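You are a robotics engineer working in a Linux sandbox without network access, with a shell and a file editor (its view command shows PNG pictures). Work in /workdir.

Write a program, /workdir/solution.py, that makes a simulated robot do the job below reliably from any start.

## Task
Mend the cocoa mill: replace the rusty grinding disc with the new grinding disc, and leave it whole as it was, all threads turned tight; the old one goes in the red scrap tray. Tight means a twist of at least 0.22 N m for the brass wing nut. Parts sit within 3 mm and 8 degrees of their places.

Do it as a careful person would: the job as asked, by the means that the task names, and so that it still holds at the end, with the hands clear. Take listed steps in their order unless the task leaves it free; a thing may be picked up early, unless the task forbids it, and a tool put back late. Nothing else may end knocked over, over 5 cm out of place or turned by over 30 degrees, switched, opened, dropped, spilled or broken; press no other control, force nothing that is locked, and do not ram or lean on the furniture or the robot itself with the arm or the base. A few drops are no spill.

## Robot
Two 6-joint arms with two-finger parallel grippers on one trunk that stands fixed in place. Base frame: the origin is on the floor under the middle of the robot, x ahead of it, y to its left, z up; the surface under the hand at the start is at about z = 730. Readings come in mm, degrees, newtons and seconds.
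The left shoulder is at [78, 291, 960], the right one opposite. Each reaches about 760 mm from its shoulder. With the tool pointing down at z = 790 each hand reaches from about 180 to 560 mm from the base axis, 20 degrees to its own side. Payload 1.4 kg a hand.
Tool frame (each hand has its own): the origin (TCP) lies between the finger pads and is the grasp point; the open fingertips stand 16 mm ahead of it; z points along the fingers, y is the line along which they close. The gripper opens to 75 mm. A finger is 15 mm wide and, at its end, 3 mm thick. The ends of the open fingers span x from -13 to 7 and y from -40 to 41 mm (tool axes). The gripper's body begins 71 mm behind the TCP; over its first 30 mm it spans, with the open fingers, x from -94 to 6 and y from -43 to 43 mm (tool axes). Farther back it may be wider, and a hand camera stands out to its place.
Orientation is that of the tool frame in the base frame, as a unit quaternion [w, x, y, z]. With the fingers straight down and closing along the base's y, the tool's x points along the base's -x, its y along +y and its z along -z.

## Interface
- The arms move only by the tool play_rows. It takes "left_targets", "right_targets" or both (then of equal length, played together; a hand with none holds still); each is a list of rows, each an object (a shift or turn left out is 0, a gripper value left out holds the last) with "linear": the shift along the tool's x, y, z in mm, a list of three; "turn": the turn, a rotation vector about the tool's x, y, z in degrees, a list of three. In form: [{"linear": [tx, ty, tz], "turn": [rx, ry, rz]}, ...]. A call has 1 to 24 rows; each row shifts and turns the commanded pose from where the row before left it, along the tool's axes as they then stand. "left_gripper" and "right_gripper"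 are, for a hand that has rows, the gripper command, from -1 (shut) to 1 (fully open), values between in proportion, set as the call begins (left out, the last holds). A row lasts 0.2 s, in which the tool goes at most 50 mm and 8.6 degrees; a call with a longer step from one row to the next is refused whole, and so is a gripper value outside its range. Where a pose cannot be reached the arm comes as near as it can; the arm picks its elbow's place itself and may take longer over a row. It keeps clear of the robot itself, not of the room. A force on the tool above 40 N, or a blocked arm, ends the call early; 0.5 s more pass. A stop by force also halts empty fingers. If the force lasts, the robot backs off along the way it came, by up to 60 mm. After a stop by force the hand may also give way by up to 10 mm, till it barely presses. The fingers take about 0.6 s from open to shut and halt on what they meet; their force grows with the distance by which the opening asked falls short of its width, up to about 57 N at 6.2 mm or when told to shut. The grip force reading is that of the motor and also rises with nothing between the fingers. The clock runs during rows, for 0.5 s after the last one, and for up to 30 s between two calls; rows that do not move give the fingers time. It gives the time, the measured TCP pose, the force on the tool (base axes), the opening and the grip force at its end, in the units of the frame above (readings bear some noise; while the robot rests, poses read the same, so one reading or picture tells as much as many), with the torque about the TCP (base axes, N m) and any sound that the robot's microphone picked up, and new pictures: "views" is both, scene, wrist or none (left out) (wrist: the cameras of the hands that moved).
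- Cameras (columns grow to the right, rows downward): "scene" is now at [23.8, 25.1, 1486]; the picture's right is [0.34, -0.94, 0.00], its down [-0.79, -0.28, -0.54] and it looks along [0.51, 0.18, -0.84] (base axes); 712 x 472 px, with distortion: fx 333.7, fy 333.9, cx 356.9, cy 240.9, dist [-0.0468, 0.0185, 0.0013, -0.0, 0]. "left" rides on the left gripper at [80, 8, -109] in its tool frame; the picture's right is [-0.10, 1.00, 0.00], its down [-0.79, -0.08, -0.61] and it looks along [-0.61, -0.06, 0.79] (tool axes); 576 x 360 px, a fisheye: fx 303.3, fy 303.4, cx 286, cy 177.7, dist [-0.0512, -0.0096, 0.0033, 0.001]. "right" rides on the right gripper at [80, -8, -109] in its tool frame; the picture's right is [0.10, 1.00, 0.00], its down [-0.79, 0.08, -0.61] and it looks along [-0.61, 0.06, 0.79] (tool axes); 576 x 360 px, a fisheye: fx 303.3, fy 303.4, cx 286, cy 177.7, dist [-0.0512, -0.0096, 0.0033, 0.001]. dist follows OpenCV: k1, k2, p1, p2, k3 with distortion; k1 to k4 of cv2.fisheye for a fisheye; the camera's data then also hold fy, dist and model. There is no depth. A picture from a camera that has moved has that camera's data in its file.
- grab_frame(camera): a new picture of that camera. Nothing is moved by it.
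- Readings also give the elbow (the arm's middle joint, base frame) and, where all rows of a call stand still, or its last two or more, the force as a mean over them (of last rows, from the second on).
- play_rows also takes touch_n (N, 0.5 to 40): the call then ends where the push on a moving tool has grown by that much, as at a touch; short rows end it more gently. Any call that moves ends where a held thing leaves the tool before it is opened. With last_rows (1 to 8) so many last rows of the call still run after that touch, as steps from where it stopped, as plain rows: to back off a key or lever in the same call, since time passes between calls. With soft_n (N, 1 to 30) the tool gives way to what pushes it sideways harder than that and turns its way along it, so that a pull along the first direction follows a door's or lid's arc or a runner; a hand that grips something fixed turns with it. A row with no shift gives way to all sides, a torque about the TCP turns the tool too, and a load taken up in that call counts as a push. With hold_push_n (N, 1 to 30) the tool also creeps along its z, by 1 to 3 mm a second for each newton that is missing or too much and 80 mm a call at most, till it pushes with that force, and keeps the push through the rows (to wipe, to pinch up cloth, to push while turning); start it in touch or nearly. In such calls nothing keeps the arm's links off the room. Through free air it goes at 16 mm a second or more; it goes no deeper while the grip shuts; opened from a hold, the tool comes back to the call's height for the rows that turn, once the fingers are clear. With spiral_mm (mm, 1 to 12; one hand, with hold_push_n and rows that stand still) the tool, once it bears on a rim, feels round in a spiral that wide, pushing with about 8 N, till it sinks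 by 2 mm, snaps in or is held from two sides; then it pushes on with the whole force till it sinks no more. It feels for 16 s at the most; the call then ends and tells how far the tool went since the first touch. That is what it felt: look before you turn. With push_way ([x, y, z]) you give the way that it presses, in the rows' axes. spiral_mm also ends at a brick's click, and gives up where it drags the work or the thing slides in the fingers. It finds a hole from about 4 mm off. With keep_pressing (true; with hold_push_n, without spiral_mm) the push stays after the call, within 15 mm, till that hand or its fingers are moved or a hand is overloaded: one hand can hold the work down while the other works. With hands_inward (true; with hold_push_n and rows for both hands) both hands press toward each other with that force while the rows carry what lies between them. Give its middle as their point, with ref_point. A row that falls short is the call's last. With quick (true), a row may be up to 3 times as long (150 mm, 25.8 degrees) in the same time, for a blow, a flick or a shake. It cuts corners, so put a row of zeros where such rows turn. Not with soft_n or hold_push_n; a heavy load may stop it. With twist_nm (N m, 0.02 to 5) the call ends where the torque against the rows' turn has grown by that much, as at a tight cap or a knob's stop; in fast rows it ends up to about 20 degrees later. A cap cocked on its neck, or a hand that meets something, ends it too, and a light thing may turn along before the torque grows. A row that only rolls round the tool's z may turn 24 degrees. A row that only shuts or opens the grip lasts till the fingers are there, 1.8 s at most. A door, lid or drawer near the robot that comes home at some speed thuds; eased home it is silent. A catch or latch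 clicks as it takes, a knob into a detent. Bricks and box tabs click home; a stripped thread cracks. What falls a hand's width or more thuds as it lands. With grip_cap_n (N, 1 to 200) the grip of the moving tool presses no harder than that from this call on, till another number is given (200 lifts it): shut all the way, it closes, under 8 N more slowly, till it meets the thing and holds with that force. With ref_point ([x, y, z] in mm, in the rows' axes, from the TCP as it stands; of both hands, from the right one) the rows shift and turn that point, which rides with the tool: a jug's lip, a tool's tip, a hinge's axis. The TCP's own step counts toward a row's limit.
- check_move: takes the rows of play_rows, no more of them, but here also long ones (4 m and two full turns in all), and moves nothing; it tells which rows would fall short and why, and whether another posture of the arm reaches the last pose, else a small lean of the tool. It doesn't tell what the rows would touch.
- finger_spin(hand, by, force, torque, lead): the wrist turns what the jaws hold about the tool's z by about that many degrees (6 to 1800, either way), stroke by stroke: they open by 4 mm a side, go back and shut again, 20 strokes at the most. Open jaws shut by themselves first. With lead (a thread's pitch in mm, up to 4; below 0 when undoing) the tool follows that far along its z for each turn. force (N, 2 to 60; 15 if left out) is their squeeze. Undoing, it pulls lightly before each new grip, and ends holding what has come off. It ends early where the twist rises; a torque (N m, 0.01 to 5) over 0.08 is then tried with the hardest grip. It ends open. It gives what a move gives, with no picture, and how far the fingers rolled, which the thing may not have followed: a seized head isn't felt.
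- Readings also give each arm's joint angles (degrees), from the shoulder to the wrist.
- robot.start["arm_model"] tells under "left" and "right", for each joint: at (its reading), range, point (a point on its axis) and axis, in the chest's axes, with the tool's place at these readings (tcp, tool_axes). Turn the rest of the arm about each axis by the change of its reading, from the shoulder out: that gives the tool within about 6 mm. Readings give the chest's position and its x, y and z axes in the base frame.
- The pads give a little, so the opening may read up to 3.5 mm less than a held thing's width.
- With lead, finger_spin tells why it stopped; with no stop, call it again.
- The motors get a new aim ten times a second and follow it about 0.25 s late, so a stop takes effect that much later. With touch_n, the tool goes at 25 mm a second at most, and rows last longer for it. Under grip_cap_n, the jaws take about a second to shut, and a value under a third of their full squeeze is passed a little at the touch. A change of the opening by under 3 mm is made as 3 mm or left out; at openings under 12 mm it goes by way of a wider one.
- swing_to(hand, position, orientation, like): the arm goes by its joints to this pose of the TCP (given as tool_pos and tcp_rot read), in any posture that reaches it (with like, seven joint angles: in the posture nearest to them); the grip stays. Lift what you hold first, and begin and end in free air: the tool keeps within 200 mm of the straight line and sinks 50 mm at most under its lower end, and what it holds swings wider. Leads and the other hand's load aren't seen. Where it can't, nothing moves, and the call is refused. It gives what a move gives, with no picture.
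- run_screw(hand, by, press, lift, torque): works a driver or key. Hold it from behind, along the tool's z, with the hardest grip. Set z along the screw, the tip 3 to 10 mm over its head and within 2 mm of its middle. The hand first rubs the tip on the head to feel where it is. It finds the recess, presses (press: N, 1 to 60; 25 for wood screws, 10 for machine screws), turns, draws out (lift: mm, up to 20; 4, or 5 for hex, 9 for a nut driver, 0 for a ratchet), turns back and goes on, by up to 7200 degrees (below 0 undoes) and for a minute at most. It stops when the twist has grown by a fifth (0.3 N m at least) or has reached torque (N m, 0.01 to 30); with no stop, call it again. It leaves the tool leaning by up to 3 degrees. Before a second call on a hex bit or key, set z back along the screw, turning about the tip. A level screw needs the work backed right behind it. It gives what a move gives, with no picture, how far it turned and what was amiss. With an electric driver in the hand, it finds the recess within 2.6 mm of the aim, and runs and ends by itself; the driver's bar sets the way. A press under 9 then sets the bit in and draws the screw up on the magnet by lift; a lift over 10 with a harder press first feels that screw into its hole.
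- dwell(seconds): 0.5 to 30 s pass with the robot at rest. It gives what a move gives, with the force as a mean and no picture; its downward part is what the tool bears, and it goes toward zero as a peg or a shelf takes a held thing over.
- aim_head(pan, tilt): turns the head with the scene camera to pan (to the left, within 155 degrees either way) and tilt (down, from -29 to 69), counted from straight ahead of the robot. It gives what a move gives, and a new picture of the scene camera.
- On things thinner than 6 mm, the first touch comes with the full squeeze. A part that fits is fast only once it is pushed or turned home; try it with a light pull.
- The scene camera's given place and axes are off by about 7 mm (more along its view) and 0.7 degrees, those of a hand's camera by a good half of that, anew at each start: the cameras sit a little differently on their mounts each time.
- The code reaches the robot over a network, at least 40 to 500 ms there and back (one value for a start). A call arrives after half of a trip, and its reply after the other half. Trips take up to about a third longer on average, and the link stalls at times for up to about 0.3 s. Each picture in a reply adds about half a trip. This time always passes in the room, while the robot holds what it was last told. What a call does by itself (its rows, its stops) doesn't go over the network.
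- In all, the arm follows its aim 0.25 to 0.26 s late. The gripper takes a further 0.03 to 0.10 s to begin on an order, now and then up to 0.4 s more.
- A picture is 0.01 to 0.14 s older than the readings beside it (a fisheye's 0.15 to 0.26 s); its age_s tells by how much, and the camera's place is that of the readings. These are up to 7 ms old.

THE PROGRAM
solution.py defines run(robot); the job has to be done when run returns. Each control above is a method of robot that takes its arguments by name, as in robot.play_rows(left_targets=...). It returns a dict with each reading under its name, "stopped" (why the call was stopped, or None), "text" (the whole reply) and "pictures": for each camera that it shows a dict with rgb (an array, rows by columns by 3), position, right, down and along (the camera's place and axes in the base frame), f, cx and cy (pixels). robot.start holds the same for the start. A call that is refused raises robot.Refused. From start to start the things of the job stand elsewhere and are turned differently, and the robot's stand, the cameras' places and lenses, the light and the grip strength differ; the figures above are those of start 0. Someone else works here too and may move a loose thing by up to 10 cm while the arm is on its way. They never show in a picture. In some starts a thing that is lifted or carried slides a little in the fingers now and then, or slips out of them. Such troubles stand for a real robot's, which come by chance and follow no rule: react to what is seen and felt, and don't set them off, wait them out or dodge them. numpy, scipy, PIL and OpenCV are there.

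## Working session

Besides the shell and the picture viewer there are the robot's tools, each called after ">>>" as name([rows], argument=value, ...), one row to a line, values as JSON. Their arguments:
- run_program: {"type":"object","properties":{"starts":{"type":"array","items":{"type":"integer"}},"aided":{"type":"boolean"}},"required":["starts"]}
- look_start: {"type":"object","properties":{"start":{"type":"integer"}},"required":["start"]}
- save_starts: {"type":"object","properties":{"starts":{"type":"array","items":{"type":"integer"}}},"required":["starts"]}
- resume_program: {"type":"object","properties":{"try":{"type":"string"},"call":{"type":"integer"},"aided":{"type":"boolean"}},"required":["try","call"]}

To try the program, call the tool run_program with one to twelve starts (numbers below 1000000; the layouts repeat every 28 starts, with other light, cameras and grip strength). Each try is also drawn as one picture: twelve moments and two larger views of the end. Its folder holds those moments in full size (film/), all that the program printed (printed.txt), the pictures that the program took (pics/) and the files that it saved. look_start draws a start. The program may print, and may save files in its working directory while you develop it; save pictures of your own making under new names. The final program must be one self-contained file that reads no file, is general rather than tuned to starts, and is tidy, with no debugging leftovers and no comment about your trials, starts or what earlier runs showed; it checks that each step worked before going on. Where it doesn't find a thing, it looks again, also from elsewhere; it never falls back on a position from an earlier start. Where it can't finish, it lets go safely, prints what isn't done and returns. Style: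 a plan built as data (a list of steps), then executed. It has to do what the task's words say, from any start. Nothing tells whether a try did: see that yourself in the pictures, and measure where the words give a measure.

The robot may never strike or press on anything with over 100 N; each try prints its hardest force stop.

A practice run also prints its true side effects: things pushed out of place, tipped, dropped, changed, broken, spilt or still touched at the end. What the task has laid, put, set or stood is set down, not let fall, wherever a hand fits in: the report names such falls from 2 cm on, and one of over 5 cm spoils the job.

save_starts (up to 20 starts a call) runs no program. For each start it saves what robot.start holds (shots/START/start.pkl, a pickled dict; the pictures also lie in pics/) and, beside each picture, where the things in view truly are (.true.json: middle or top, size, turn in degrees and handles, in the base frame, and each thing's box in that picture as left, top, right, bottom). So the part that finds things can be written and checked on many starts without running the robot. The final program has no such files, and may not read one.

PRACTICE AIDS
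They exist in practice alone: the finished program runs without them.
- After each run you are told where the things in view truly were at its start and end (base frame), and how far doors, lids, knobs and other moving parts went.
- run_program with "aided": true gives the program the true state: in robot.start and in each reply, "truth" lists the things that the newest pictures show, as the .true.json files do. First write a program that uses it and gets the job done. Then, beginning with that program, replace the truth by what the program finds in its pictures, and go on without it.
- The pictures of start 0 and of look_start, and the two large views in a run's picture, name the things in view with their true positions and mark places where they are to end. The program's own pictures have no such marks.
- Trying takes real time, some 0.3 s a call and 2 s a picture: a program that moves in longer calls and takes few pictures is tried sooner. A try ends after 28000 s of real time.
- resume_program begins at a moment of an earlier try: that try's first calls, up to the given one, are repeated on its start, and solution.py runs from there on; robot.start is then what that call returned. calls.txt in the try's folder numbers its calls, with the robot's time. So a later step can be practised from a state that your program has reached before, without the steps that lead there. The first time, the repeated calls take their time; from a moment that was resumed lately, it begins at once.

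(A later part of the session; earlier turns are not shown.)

```bash
cd /workdir; mkdir -p tmp; python3 -c "
import cv2,numpy as np
for k in range(0,28,6):
    ims=[cv2.imread(f'shots/{s}/pics/000_scene.png') for s in range(k,min(k+6,28))]
    print([i.shape for i in ims])
    ims=[cv2.resize(i,(712,472)) for i in ims]
    while len(ims)<6: ims.append(ims[0]*0)
    cv2.imwrite(f'tmp/m{k}.png',np.vstack([np.hstack(ims[i:i+2]) for i in (0,2,4)]))
im=cv2.imread('shots/0/pics/000_scene.png')
cv2.imwrite('tmp/a.png',cv2.resize(im[60:310,290:540],None,fx=5,fy=5,interpolation=cv2.INTER_CUBIC))
"
```

```text
[(472, 712, 3), (472, 712, 3), (472, 712, 3), (472, 712, 3), (472, 712, 3), (472, 712, 3)]
[(472, 712, 3), (472, 712, 3), (472, 712, 3), (472, 712, 3), (472, 712, 3), (472, 712, 3)]
[(472, 712, 3), (472, 712, 3), (472, 712, 3), (472, 712, 3), (472, 712, 3), (472, 712, 3)]
[(472, 712, 3), (472, 712, 3), (472, 712, 3), (472, 712, 3), (472, 712, 3), (472, 712, 3)]
[(472, 712, 3), (472, 712, 3), (472, 712, 3), (472, 712, 3)]
```

View /workdir/tmp/a.png

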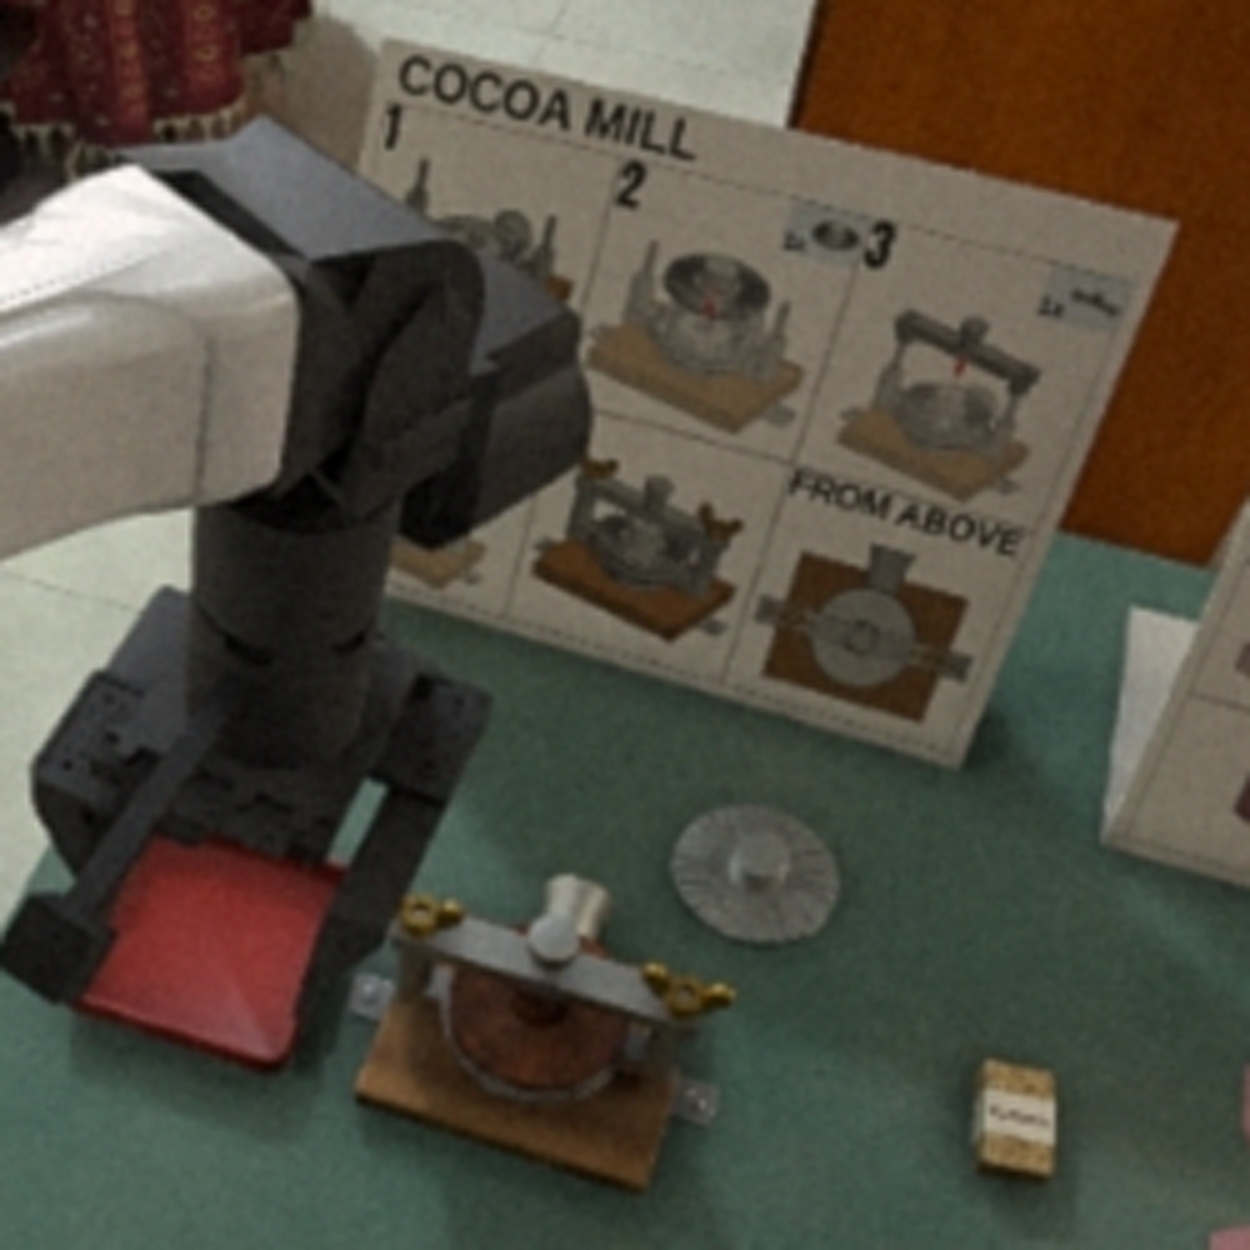

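View /workdir/tmp/m0.png

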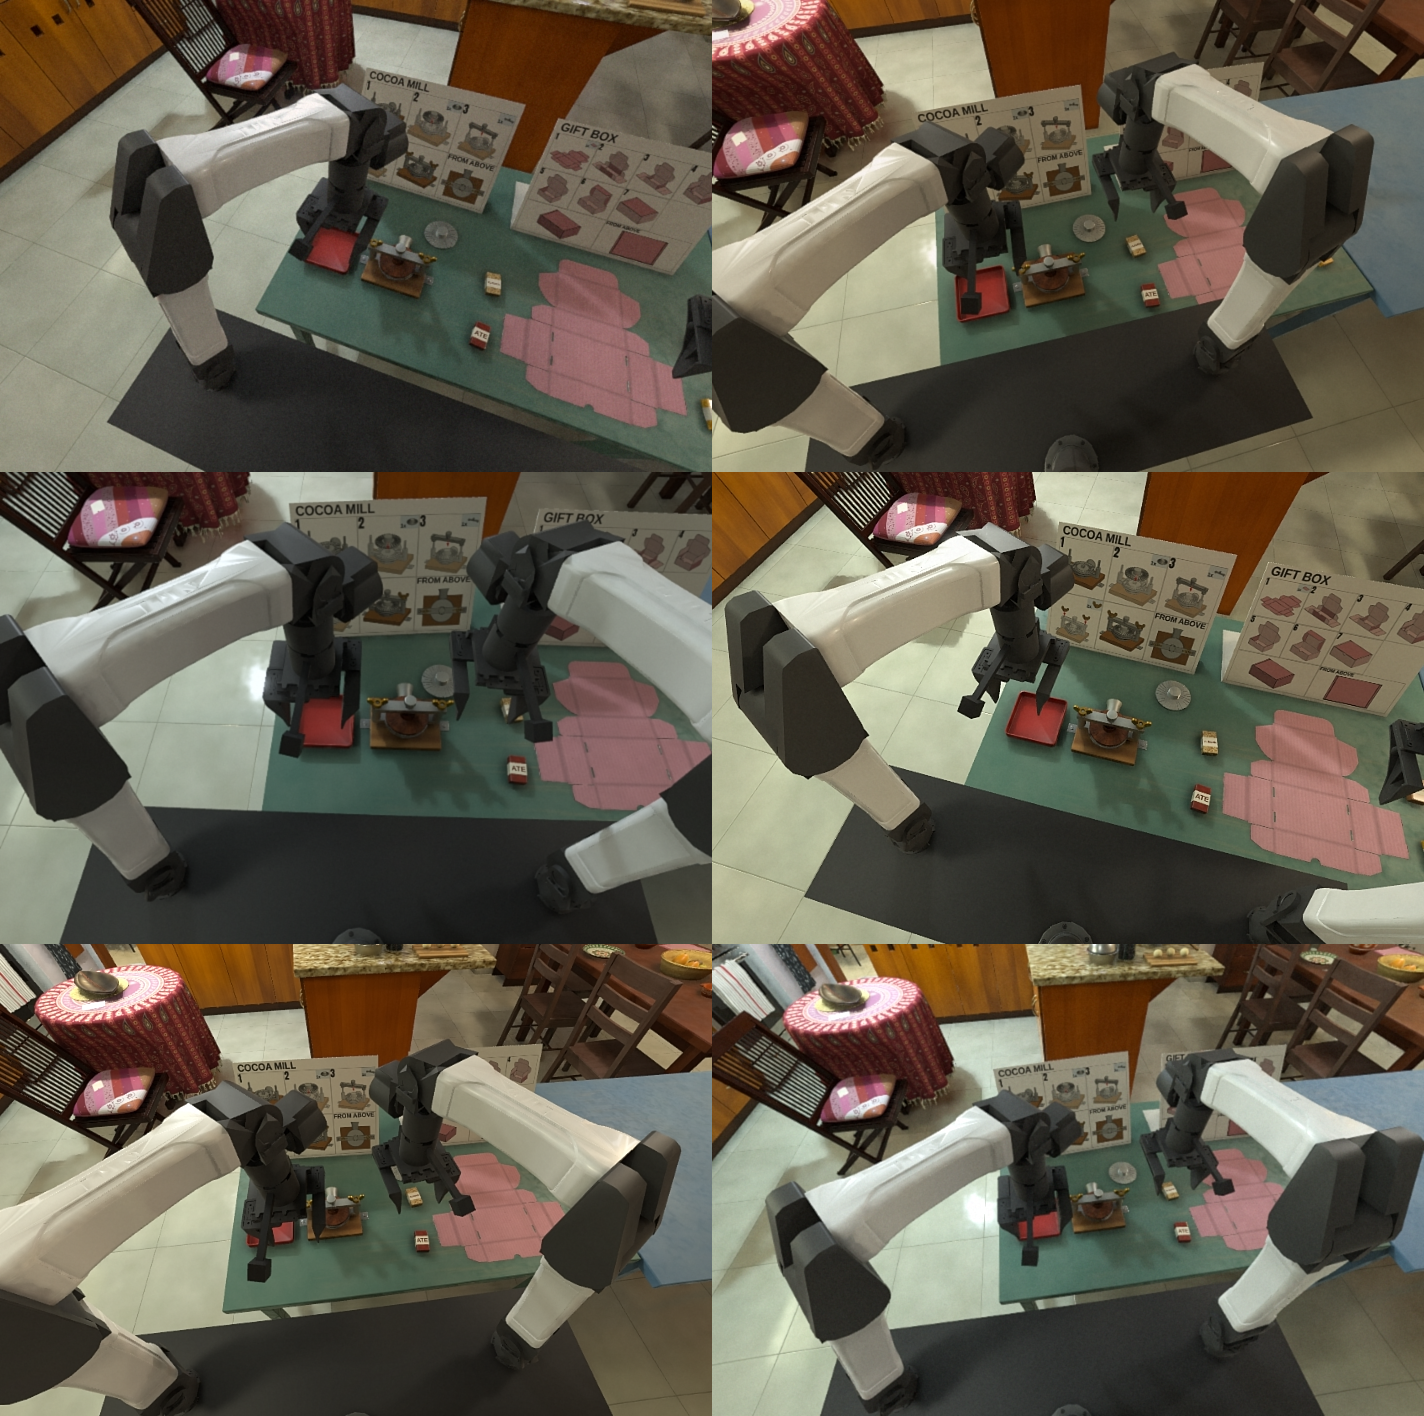

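View /workdir/tmp/m12.png

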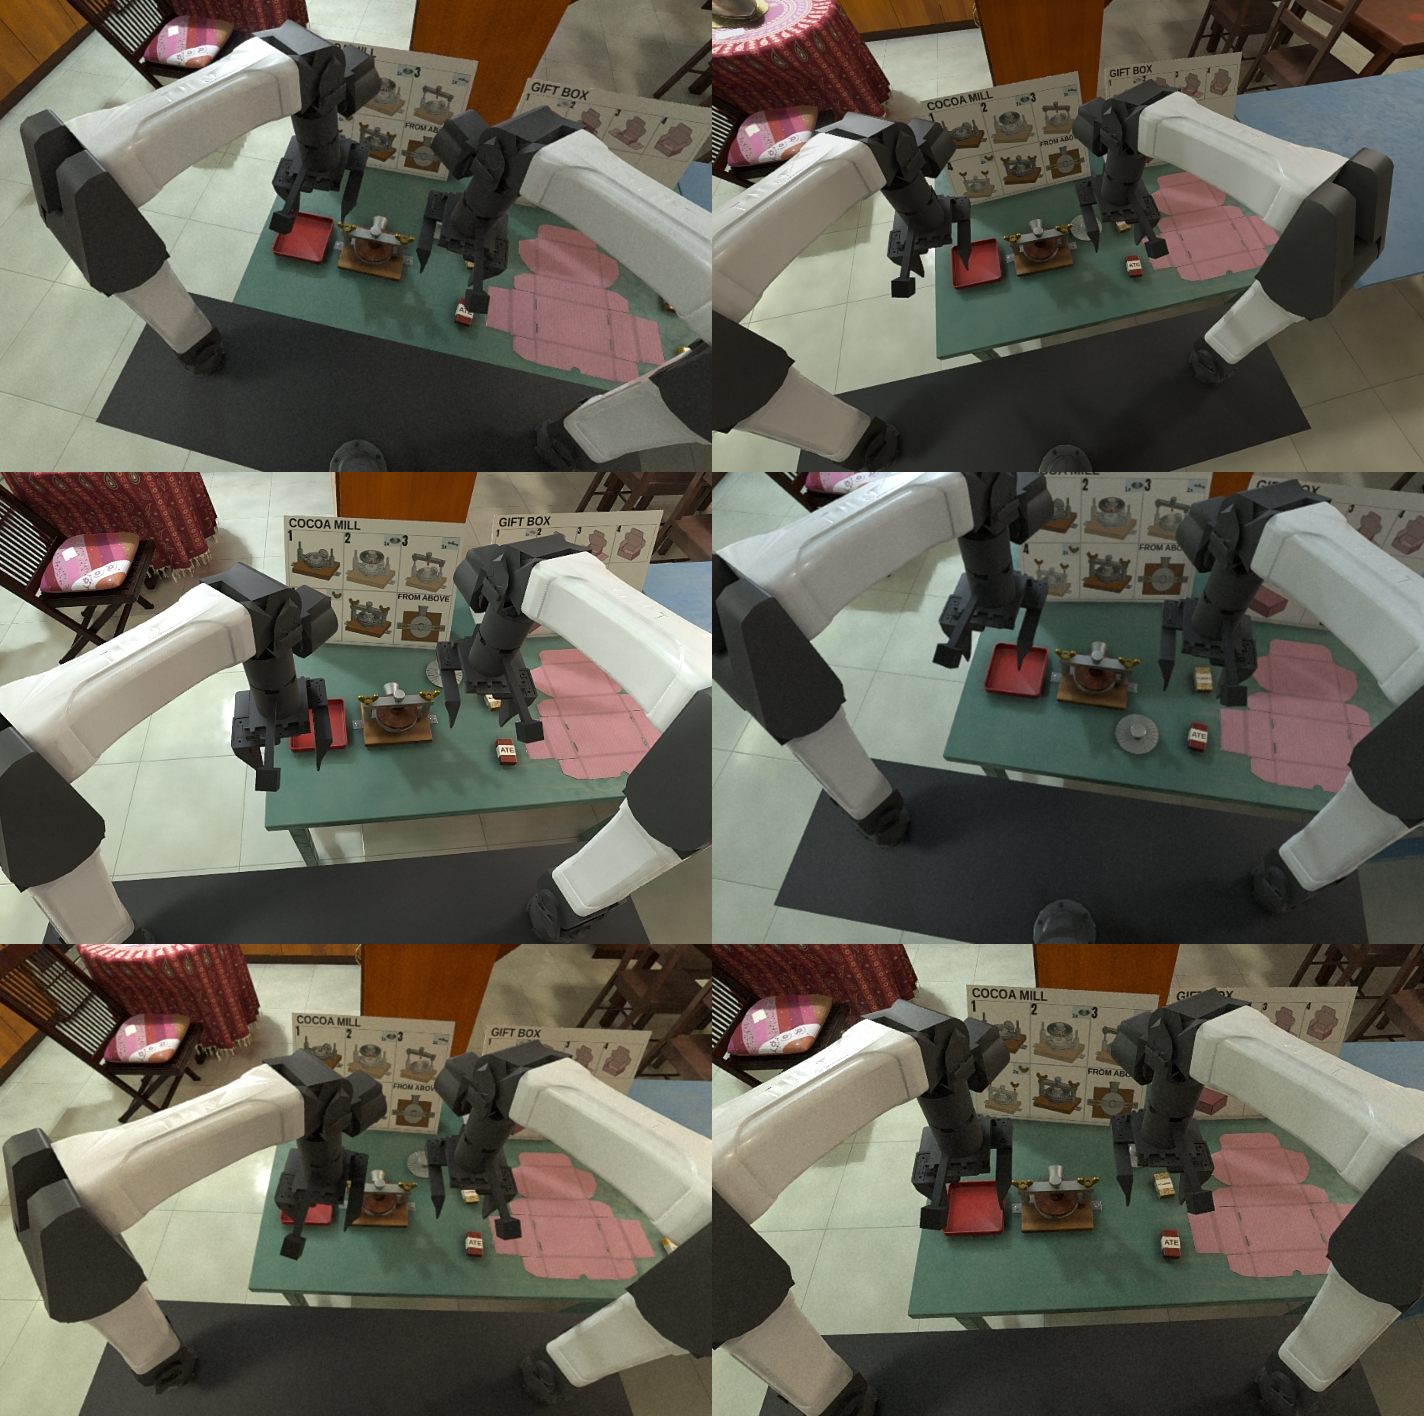

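```bash
cd /workdir; cat > solution.py <<'E'
import numpy as np, pickle, os, time
from scipy.spatial.transform import Rotation as Rot
def Rq(q): return Rot.from_quat([q[1],q[2],q[3],q[0]]).as_matrix()
DOWN=np.diag([-1.,1,-1])
def Rz(a): return Rot.from_euler('z',a,degrees=True).as_matrix()
def Ry(a): return Rot.from_euler('y',a,degrees=True).as_matrix()
def run(robot):
    print(os.getcwd(), os.listdir('.'), [m for m in dir(robot) if not m.startswith('_')])
    st={'r':robot.start}
    T={t['name']:t for t in robot.start['truth'] if 'centre' in t} if isinstance(robot.start['truth'],list) else None
    print(str(robot.start['truth'])[:600])
    M=np.array(T['mill bridge']['centre'])
    log=[]
    def go(h,p,R,views='none',**kw):
        r=st['r']
        p0=np.array(r[h+'_tool_pos']);R0=Rq(r[h+'_tcp_rot'])
        rv=Rot.from_matrix(R0.T@R).as_rotvec(degrees=True)
        n=int(max(np.linalg.norm(p-p0)/30,np.linalg.norm(rv)/8,1))+1
        rows=[];Rc=R0
        for i in range(n):
            rows.append({'linear':(Rc.T@(p-p0)/n).tolist(),'turn':(rv/n).tolist()})
            Rc=Rc@Rot.from_rotvec(rv/n,degrees=True).as_matrix()
        rows+= [{}]*2
        r=robot.play_rows(**{h+'_targets':rows},views=views,**kw)
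        st['r']=r
        e=Rot.from_matrix(Rq(r[h+'_tcp_rot'])@R.T).as_rotvec(degrees=True)
        print(h,p,'->',np.round(np.array(r[h+'_tool_pos'])-p,1),e.round(1),r[h+'_contact_force'],r['stopped'],r['clock'],r[h+'_joint angles'])
        log.append(r)
        return r
    go('left',np.array([M[0]-80,300,950]),DOWN)
    go('right',np.array([M[0]-80,-300,950]),DOWN)
    r=robot.aim_head(pan=0,tilt=50); print(r['text']); log.append(r)
    for h,s in (('left',1),('right',-1)):
        for d,yaw in (((0,0,110),0),((0,0,60),0),((0,64*s,50),0),((0,64*s,50),-45*s),((0,64*s,50),-90*s),((0,0,60),-90*s)):
            r=go(h,M+d,Rz(yaw)@DOWN,views='wrist')
        if h=='left':
            go(h,M+(0,0,120),DOWN)
            r=go(h,M+(120,0,100),Ry(-30)@DOWN,views='wrist')
            print(r['text'])
            go(h,M+(0,0,120),DOWN)
        go(h,np.array([M[0]-80,300*s,950]),DOWN)
    pickle.dump(log,open('log.pkl','wb'))
E
```

```text
(no output)
```

>>> run_program(starts=[3], aided=true)

```text
start 3: the program ran to its end; ended at 49 s after 20 calls; force stops 0; side effects: none; picture: runs/003_start3/film.png
truly, at the start (base frame, mm): new grinding disc middle [547.0, -132.0, 742.0], turned 78.0 degrees; mill bridge middle [390.0, 11.0, 819.0], turned -90.0 degrees; brass wing nut middle [390.0, 75.0, 830.0], turned -90.0 degrees; brass wing nut middle [390.0, -53.0, 830.0], turned -90.0 degrees; rusty grinding disc middle [390.0, 11.0, 788.0], turned -90.0 degrees; red scrap tray top [390.0, 186.0, 734.0], turned -90.0 degrees; pink gift box front wall middle [241.0, -464.0, 731.0], turned to 0.0 degrees (shut 90.0, open 0.0); pink gift box middle [320.0, -464.0, 731.0], turned -90.0 degrees; pink gift box left front ear middle [242.0, -357.0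, 731.0], turned to -0.0 degrees (shut 90.0, open 0.0); red scrap tray middle [390.0, 186.0, 741.0], turned -90.0 degrees; pink gift box left outer wall middle [320.0, -352.0, 731.0], turned to -0.0 degrees (shut 90.0, open 0.0); pink gift box right front ear middle [242.0, -571.0, 731.0], turned to -0.0 degrees (shut 90.0, open 0.0); pink gift box back wall middle [400.0, -464.0, 731.0], turned to -0.0 degrees (shut 90.0, open 0.0); pink gift box right outer wall middle [320.0, -576.0, 731.0], turned to -0.0 degrees (shut 90.0, open 0.0); pink gift box left wall top middle [320.0, -324.0, 731.0], turned to 0.0 degrees (shut 90.0, open 0.0); pink gift box right wall top middle [320.0, -604.0, 731.0], turned to 0.0 degrees (shut 90.0, open 0.0)
truly, at the end (base frame, mm): new grinding disc middle [547.0, -132.0, 742.0], turned 78.0 degrees; mill bridge middle [390.0, 11.0, 819.0], turned -90.0 degrees; brass wing nut middle [390.0, 75.0, 830.0], turned -90.0 degrees; brass wing nut middle [390.0, -53.0, 830.0], turned -90.0 degrees; rusty grinding disc middle [390.0, 11.0, 788.0], turned -90.0 degrees; red scrap tray top [390.0, 186.0, 734.0], turned -90.0 degrees; pink gift box left inner wall middle [320.0, -296.0, 731.0], turned to 0.0 degrees (shut 90.0, open 0.0); pink gift box left wall top middle [320.0, -324.0, 731.0], turned to 0.0 degrees (shut 90.0, open 0.0); pink gift box left outer wall middle [320.0, -352.0, 731.0], turned to -0.0 degrees (shut 90.0, open 0.0); quince paste middle [290.0, -219.0, 739.0], turned 174.0 degrees; pink gift box left front ear middle [242.0, -357.0, 731.0], turned to -0.0 degrees (shut 90.0, open 0.0); pink gift box left back ear middle [398.0, -357.0, 731.0], turned to 0.0 degrees (shut 90.0, open 0.0); amaranth bar middle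 [430.0, -229.0, 739.0], turned -173.0 degrees; red scrap tray middle [390.0, 186.0, 741.0], turned -90.0 degrees; pink gift box middle [320.0, -464.0, 731.0], turned -90.0 degrees; pink gift box front wall middle [241.0, -464.0, 731.0], turned to 0.0 degrees (shut 90.0, open 0.0)
truly, parts that move: pink gift box front wall turns from 90 (shut) to 0 (open) degrees: 0 at the start, 0 to 0 on the way, 0 at the end; pink gift box left front ear turns from 90 (shut) to 0 (open) degrees: -0 at the start, -0 to -0 on the way, -0 at the end; pink gift box left outer wall turns from 90 (shut) to 0 (open) degrees: -0 at the start, -0 to -0 on the way, -0 at the end; pink gift box right front ear turns from 90 (shut) to 0 (open) degrees: -0 at the start, -0 to -0 on the way, -0 at the end; pink gift box back wall turns from 90 (shut) to 0 (open) degrees: -0 at the start, -0 to -0 on the way, -0 at the end; pink gift box right outer wall turns from 90 (shut) to 0 (open) degrees: -0 at the start, -0 to -0 on the way, -0 at the end; pink gift box left wall top turns from 90 (shut) to 0 (open) degrees: 0 at the start, 0 to 0 on the way, 0 at the end; pink gift box right wall top turns from 90 (shut) to 0 (open) degrees: 0 at the start, 0 to 0 on the way, 0 at the end
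0.2] [4.7, -3.3, -0.2] None 18.3 [39.4, 37.4, 0.0, 79.7, 63.1, 91.7, -50.7]
left [390.  11. 879.] -> [ 0.2 -0.8 14.2] [-1.5 -1.7 -1.6] [-5.9, 6.7, -1.5] None 20.3 [45.5, 45.1, 0.0, 61.4, 71.2, 90.1, -46.1]
left [390.  11. 939.] -> [ -1.   -2.3 -16.2] [ 0.9  1.  -0.3] [7.4, -6.7, 2.0] None 24.0 [38.1, 52.9, 0.0, 41.0, 87.4, 90.1, 37.7]
left [510.  11. 919.] -> [-4.   0.4 -3.4] [-0.5  1.9  0.9] [9.2, -6.6, 1.9] None 26.1 [35.3, 48.2, 0.0, 52.2, 56.0, 105.9, 33.1]
clock: 26.1
left_tool_pos: [506.0, 11.4, 915.6]
left_tcp_rot: [0.243, -0.009, 0.97, -0.002]
left_contact_force: [9.2, -6.6, 1.9]
left_mean force: [7.89, -6.89, 1.08]
left_wrist_torque: [-0.03, 0.07, 0.0]
left_width: 75.0
left_gripper_force: 0.0
left_joint angles: [35.3, 48.2, 0.0, 52.2, 56.0, 105.9, 33.1]
left_elbow: [237.1, 174.9, 1136.0]
right_tool_pos: [310.0, -299.8, 954.4]
right_tcp_rot: [0.005, -0.002, 1.0, 0.0]
right_contact_force: [-1.0, -0.2, 1.6]
right_mean force: [-0.33, -0.19, 1.36]
right_wrist_torque: [0.03, 0.03, 0.06]
right_width: 75.0
right_gripper_force: 0.1
right_joint angles: [0.1, 4.5, 0.0, 105.6, 69.3, 90.0, -0.2]
right_elbow: [101.0, -300.1, 1223.0]
left joints allow a turn about the tool's z of: [150.0, -80.0]
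chest position: [0.1, 0.1, 960.1]
chest axes: [[1.0, 0.0, 0.0], [0.0, 1.0, 0.0], [0.0, 0.0, 1.0]]
head pan, tilt: [0.1, 50.1]
left [390.  11. 939.] -> [ 5.8  5.9 12. ] [-0.1 -3.2 -0.3] [-3.8, 2.6, -1.3] None 28.3 [37.4, 48.3, 0.0, 42.2, 86.9, 91.8, 37.0]
left [310. 300. 950.] -> [-3.1 -2.6 -3.7] [0.5 1.9 0.8] [5.2, -0.5, 1.2] None 31.5 [0.6, 6.5, 0.0, 105.8, 69.7, 90.4, 1.5]
right [390.  11. 929.] -> [ 2.4 -4.1  0.1] [ 1.5 -1.3  0.6] [-7.2, -6.6, -2.3] None 34.5 [39.1, 52.9, 0.0, 39.2, 85.9, 89.6, 38.5]
right [390.  11. 879.] -> [-3.6 -3.7  5.6] [-0.3  0.7 -0.7] [0.7, -1.0, 2.2] None 36.2 [39.5, 53.3, 0.0, 48.9, 78.5, 89.7, 40.2]
right [390. -53. 869.] -> [-14.   33.9 -18.6] [4.  3.1 1. ] [3.9, 12.6, -2.3] None 38.2 [36.2, 46.5, 0.0, 69.6, 64.1, 84.9, 35.2]
right [390. -53. 869.] -> [ 12.4 -32.3   3.2] [-5.  -1.7 -2. ] [5.3, 3.9, -1.0] None 40.9 [35.0, 44.4, 0.0, 68.1, 69.2, 95.0, -7.9]
right [390. -53. 869.] -> [-2.6 -4.1  1.2] [-1.4  0.4  0.1] [6.4, 4.5, -0.1] None 43.4 [41.5, 41.0, 0.0, 74.1, 66.1, 90.7, -48.6]
right [390.  11. 879.] -> [ 2.   2.4 17. ] [ 2.1 -1.9  1.3] [-6.7, -7.3, -2.1] None 45.4 [47.2, 50.2, 0.0, 51.6, 75.3, 89.9, -44.1]
right [ 310. -300.  950.] -> [ 1.1  2.6 -3.5] [-0.6  0.8  0.1] [4.2, 0.6, 1.4] None 49.1 [0.8, 6.3, 0.0, 105.8, 68.8, 90.5, 0.7]
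```

```bash
cd /workdir; ls runs/003_start3 runs/003_start3/pics | head -60; head -c 1500 runs/003_start3/printed.txt; head -5 runs/003_start3/calls.txt | cut -c1-300
```

```text
runs/003_start3:
calls.txt
film
film.png
log.pkl
pics
printed.txt
solution.py

runs/003_start3/pics:
000_left.json
000_left.png
000_right.json
000_right.png
000_scene.json
000_scene.png
003_scene.json
003_scene.png
004_left.json
004_left.png
005_left.json
005_left.png
007_left.json
007_left.png
008_left.json
008_left.png
009_left.json
009_left.png
011_left.json
011_left.png
014_left.json
014_left.png
018_right.json
018_right.png
019_right.json
019_right.png
020_right.json
020_right.png
022_right.json
022_right.png
023_right.json
023_right.png
025_right.json
025_right.png
/workdir/runs/003_start3 ['.link', 'solution.py', 'printed.txt', 'pics'] ['Refused', 'start']
[{'name': 'new grinding disc', 'centre': [547.0, -132.0, 742.0], 'size': [90.0, 90.0, 24.0], 'yaw': 78.0, 'tilt': 0, 'foot_top_z': [730.0, 754.0]}, {'name': 'mill bridge', 'centre': [390.0, 11.0, 819.0], 'size': [150.0, 24.0, 46.0], 'yaw': -90.0, 'tilt': 0, 'foot_top_z': [796.0, 842.0]}, {'name': 'brass wing nut', 'centre': [390.0, 75.0, 830.0], 'size': [42.0, 18.0, 23.0], 'yaw': -90.0, 'tilt': 0, 'foot_top_z': [819.0, 842.0]}, {'name': 'brass wing nut', 'centre': [390.0, -53.0, 830.0], 'size': [42.0, 18.0, 23.0], 'yaw': -90.0, 'tilt': 0, 'foot_top_z': [819.0, 842.0]}, {'name': 'rusty grinding
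left [310. 300. 950.] -> [0.9 2.2 4. ] [ 0.5 -0.2  0.7] [2.0, -0.2, 2.2] None 2.1 [-0.3, 5.1, 0.0, 105.1, 69.6, 90.6, 0.4]
right [ 310. -300.  950.] -> [0.8 0.  6. ] [ 0.  -0.9  0.3] [0.2, -1.8, 2.0] None 4.5 [0.0, 4.4, 0.0, 105.3, 69.3, 90.0, -0.3]
clock: 5.9
left_tool_pos: [310.8, 302.2, 953.8]
left_tcp_rot: [0.002, -0.005, 1.0, 0.004]
left_contact_force: [1.3, 0.8, 1.8]
left_wrist_torque: [0.04, 0.05, 0.04]
left_width: 75.0
left_gripper_force: 0.0
left_joint angles: [-0.3, 5.1, 0.0, 105.2, 69.5, 90.5, 0.3]
left_elbow: [103.2, 299.9, 1223.0]
right_tool_pos: [310.8, -300.0, 955.9]
right_tcp_rot: [0.008, -0.003, 1.0, 0.0]
right_contact_force: [-0.4, -1.2, 2.5]
right_wrist_torque: [0.0, 0.03, 0.04]
right_width: 75.0
right_gripper_force: 0.0
right_joint angles: [0.0, 4.4, 0.0, 105.4, 69.3, 90.0, 1 2.1 s play_rows
2 4.5 s play_rows
3 5.9 s aim_head
4 9.5 s play_rows
5 11.3 s play_rows
```

```bash
cd /workdir; cat > mont.py <<'E'
import sys,cv2,numpy as np
def mont(files,out,cols=2,scale=1.0,crop=None):
    ims=[]
    for f in files:
        im=cv2.imread(f) if isinstance(f,str) else f
        if crop: im=im[crop[1]:crop[3],crop[0]:crop[2]]
        im=cv2.resize(im,None,fx=scale,fy=scale,interpolation=cv2.INTER_CUBIC if scale>1 else cv2.INTER_AREA)
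        if isinstance(f,str): cv2.putText(im,f.split('/')[-1][:-4],(3,14),0,0.5,(0,255,255),1)
        ims.append(im)
    H=max(i.shape[0] for i in ims);W=max(i.shape[1] for i in ims)
    ims=[np.pad(i,((0,H-i.shape[0]),(0,W-i.shape[1]),(0,0))) for i in ims]
    while len(ims)%cols: ims.append(ims[0]*0)
    cv2.imwrite(out,np.vstack([np.hstack(ims[i:i+cols]) for i in range(0,len(ims),cols)]))
if __name__=='__main__':
    import argparse
    a=argparse.ArgumentParser();a.add_argument('f',nargs='+');a.add_argument('-o',default='tmp/a.png');a.add_argument('-c',type=int,default=2);a.add_argument('-s',type=float,default=1);a.add_argument('-k',type=int,nargs=4)
    a=a.parse_args();mont(a.f,a.o,a.c,a.s,a.k)
E
P=runs/003_start3/pics; python3 mont.py $P/004_left.png $P/005_left.png $P/007_left.png $P/009_left.png $P/011_left.png $P/014_left.png -s 1.3
```

```text
(no output)
```

View /workdir/tmp/a.png

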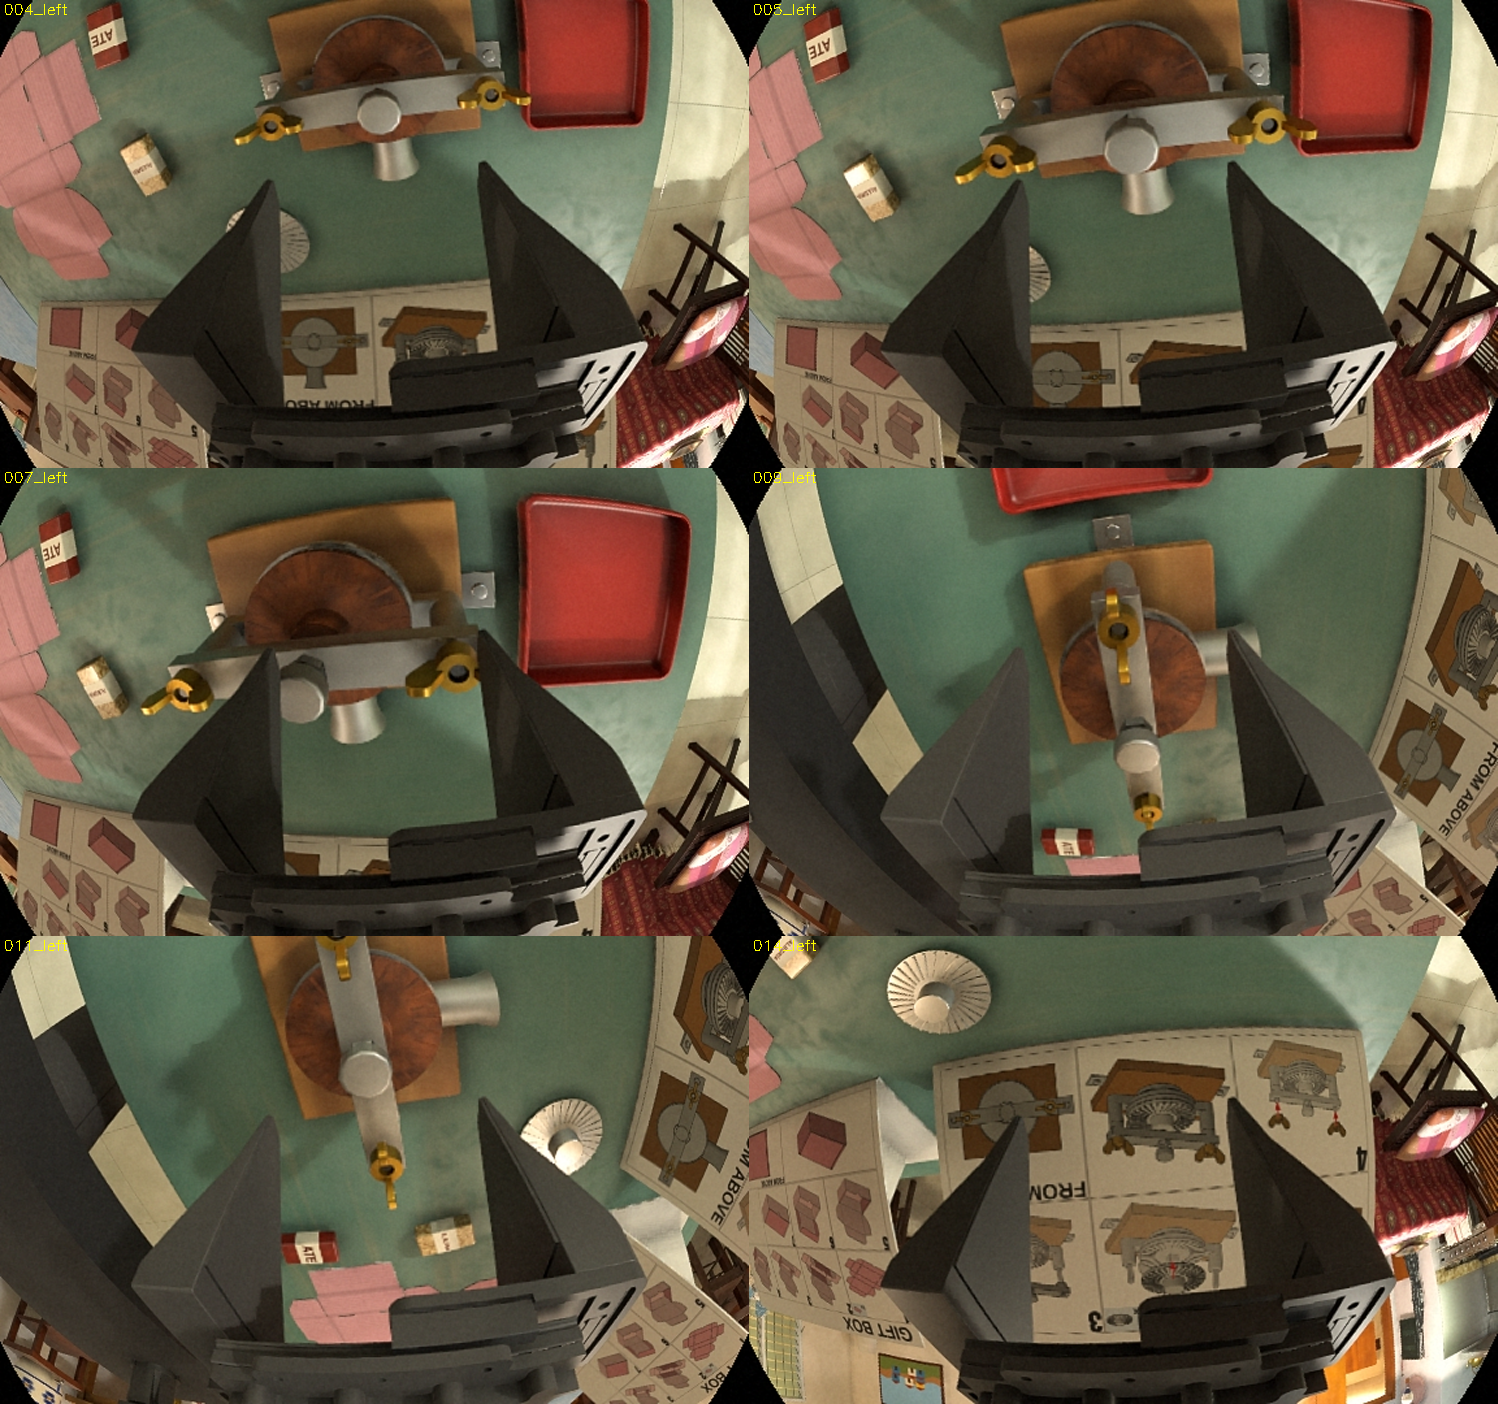

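```bash
cd /workdir; P=runs/003_start3/pics; python3 - <<'E'
from mont import *
P='runs/003_start3/pics/'
a=cv2.imread(P+'007_left.png')[10:230,95:395]
b=cv2.imread(P+'014_left.png')[0:330,90:490][::-1,::-1]
mont([cv2.resize(a,None,fx=4,fy=4,interpolation=cv2.INTER_CUBIC),cv2.resize(b,None,fx=3,fy=3,interpolation=cv2.INTER_CUBIC)],'tmp/a.png',1)
E
```

```text
(no output)
```

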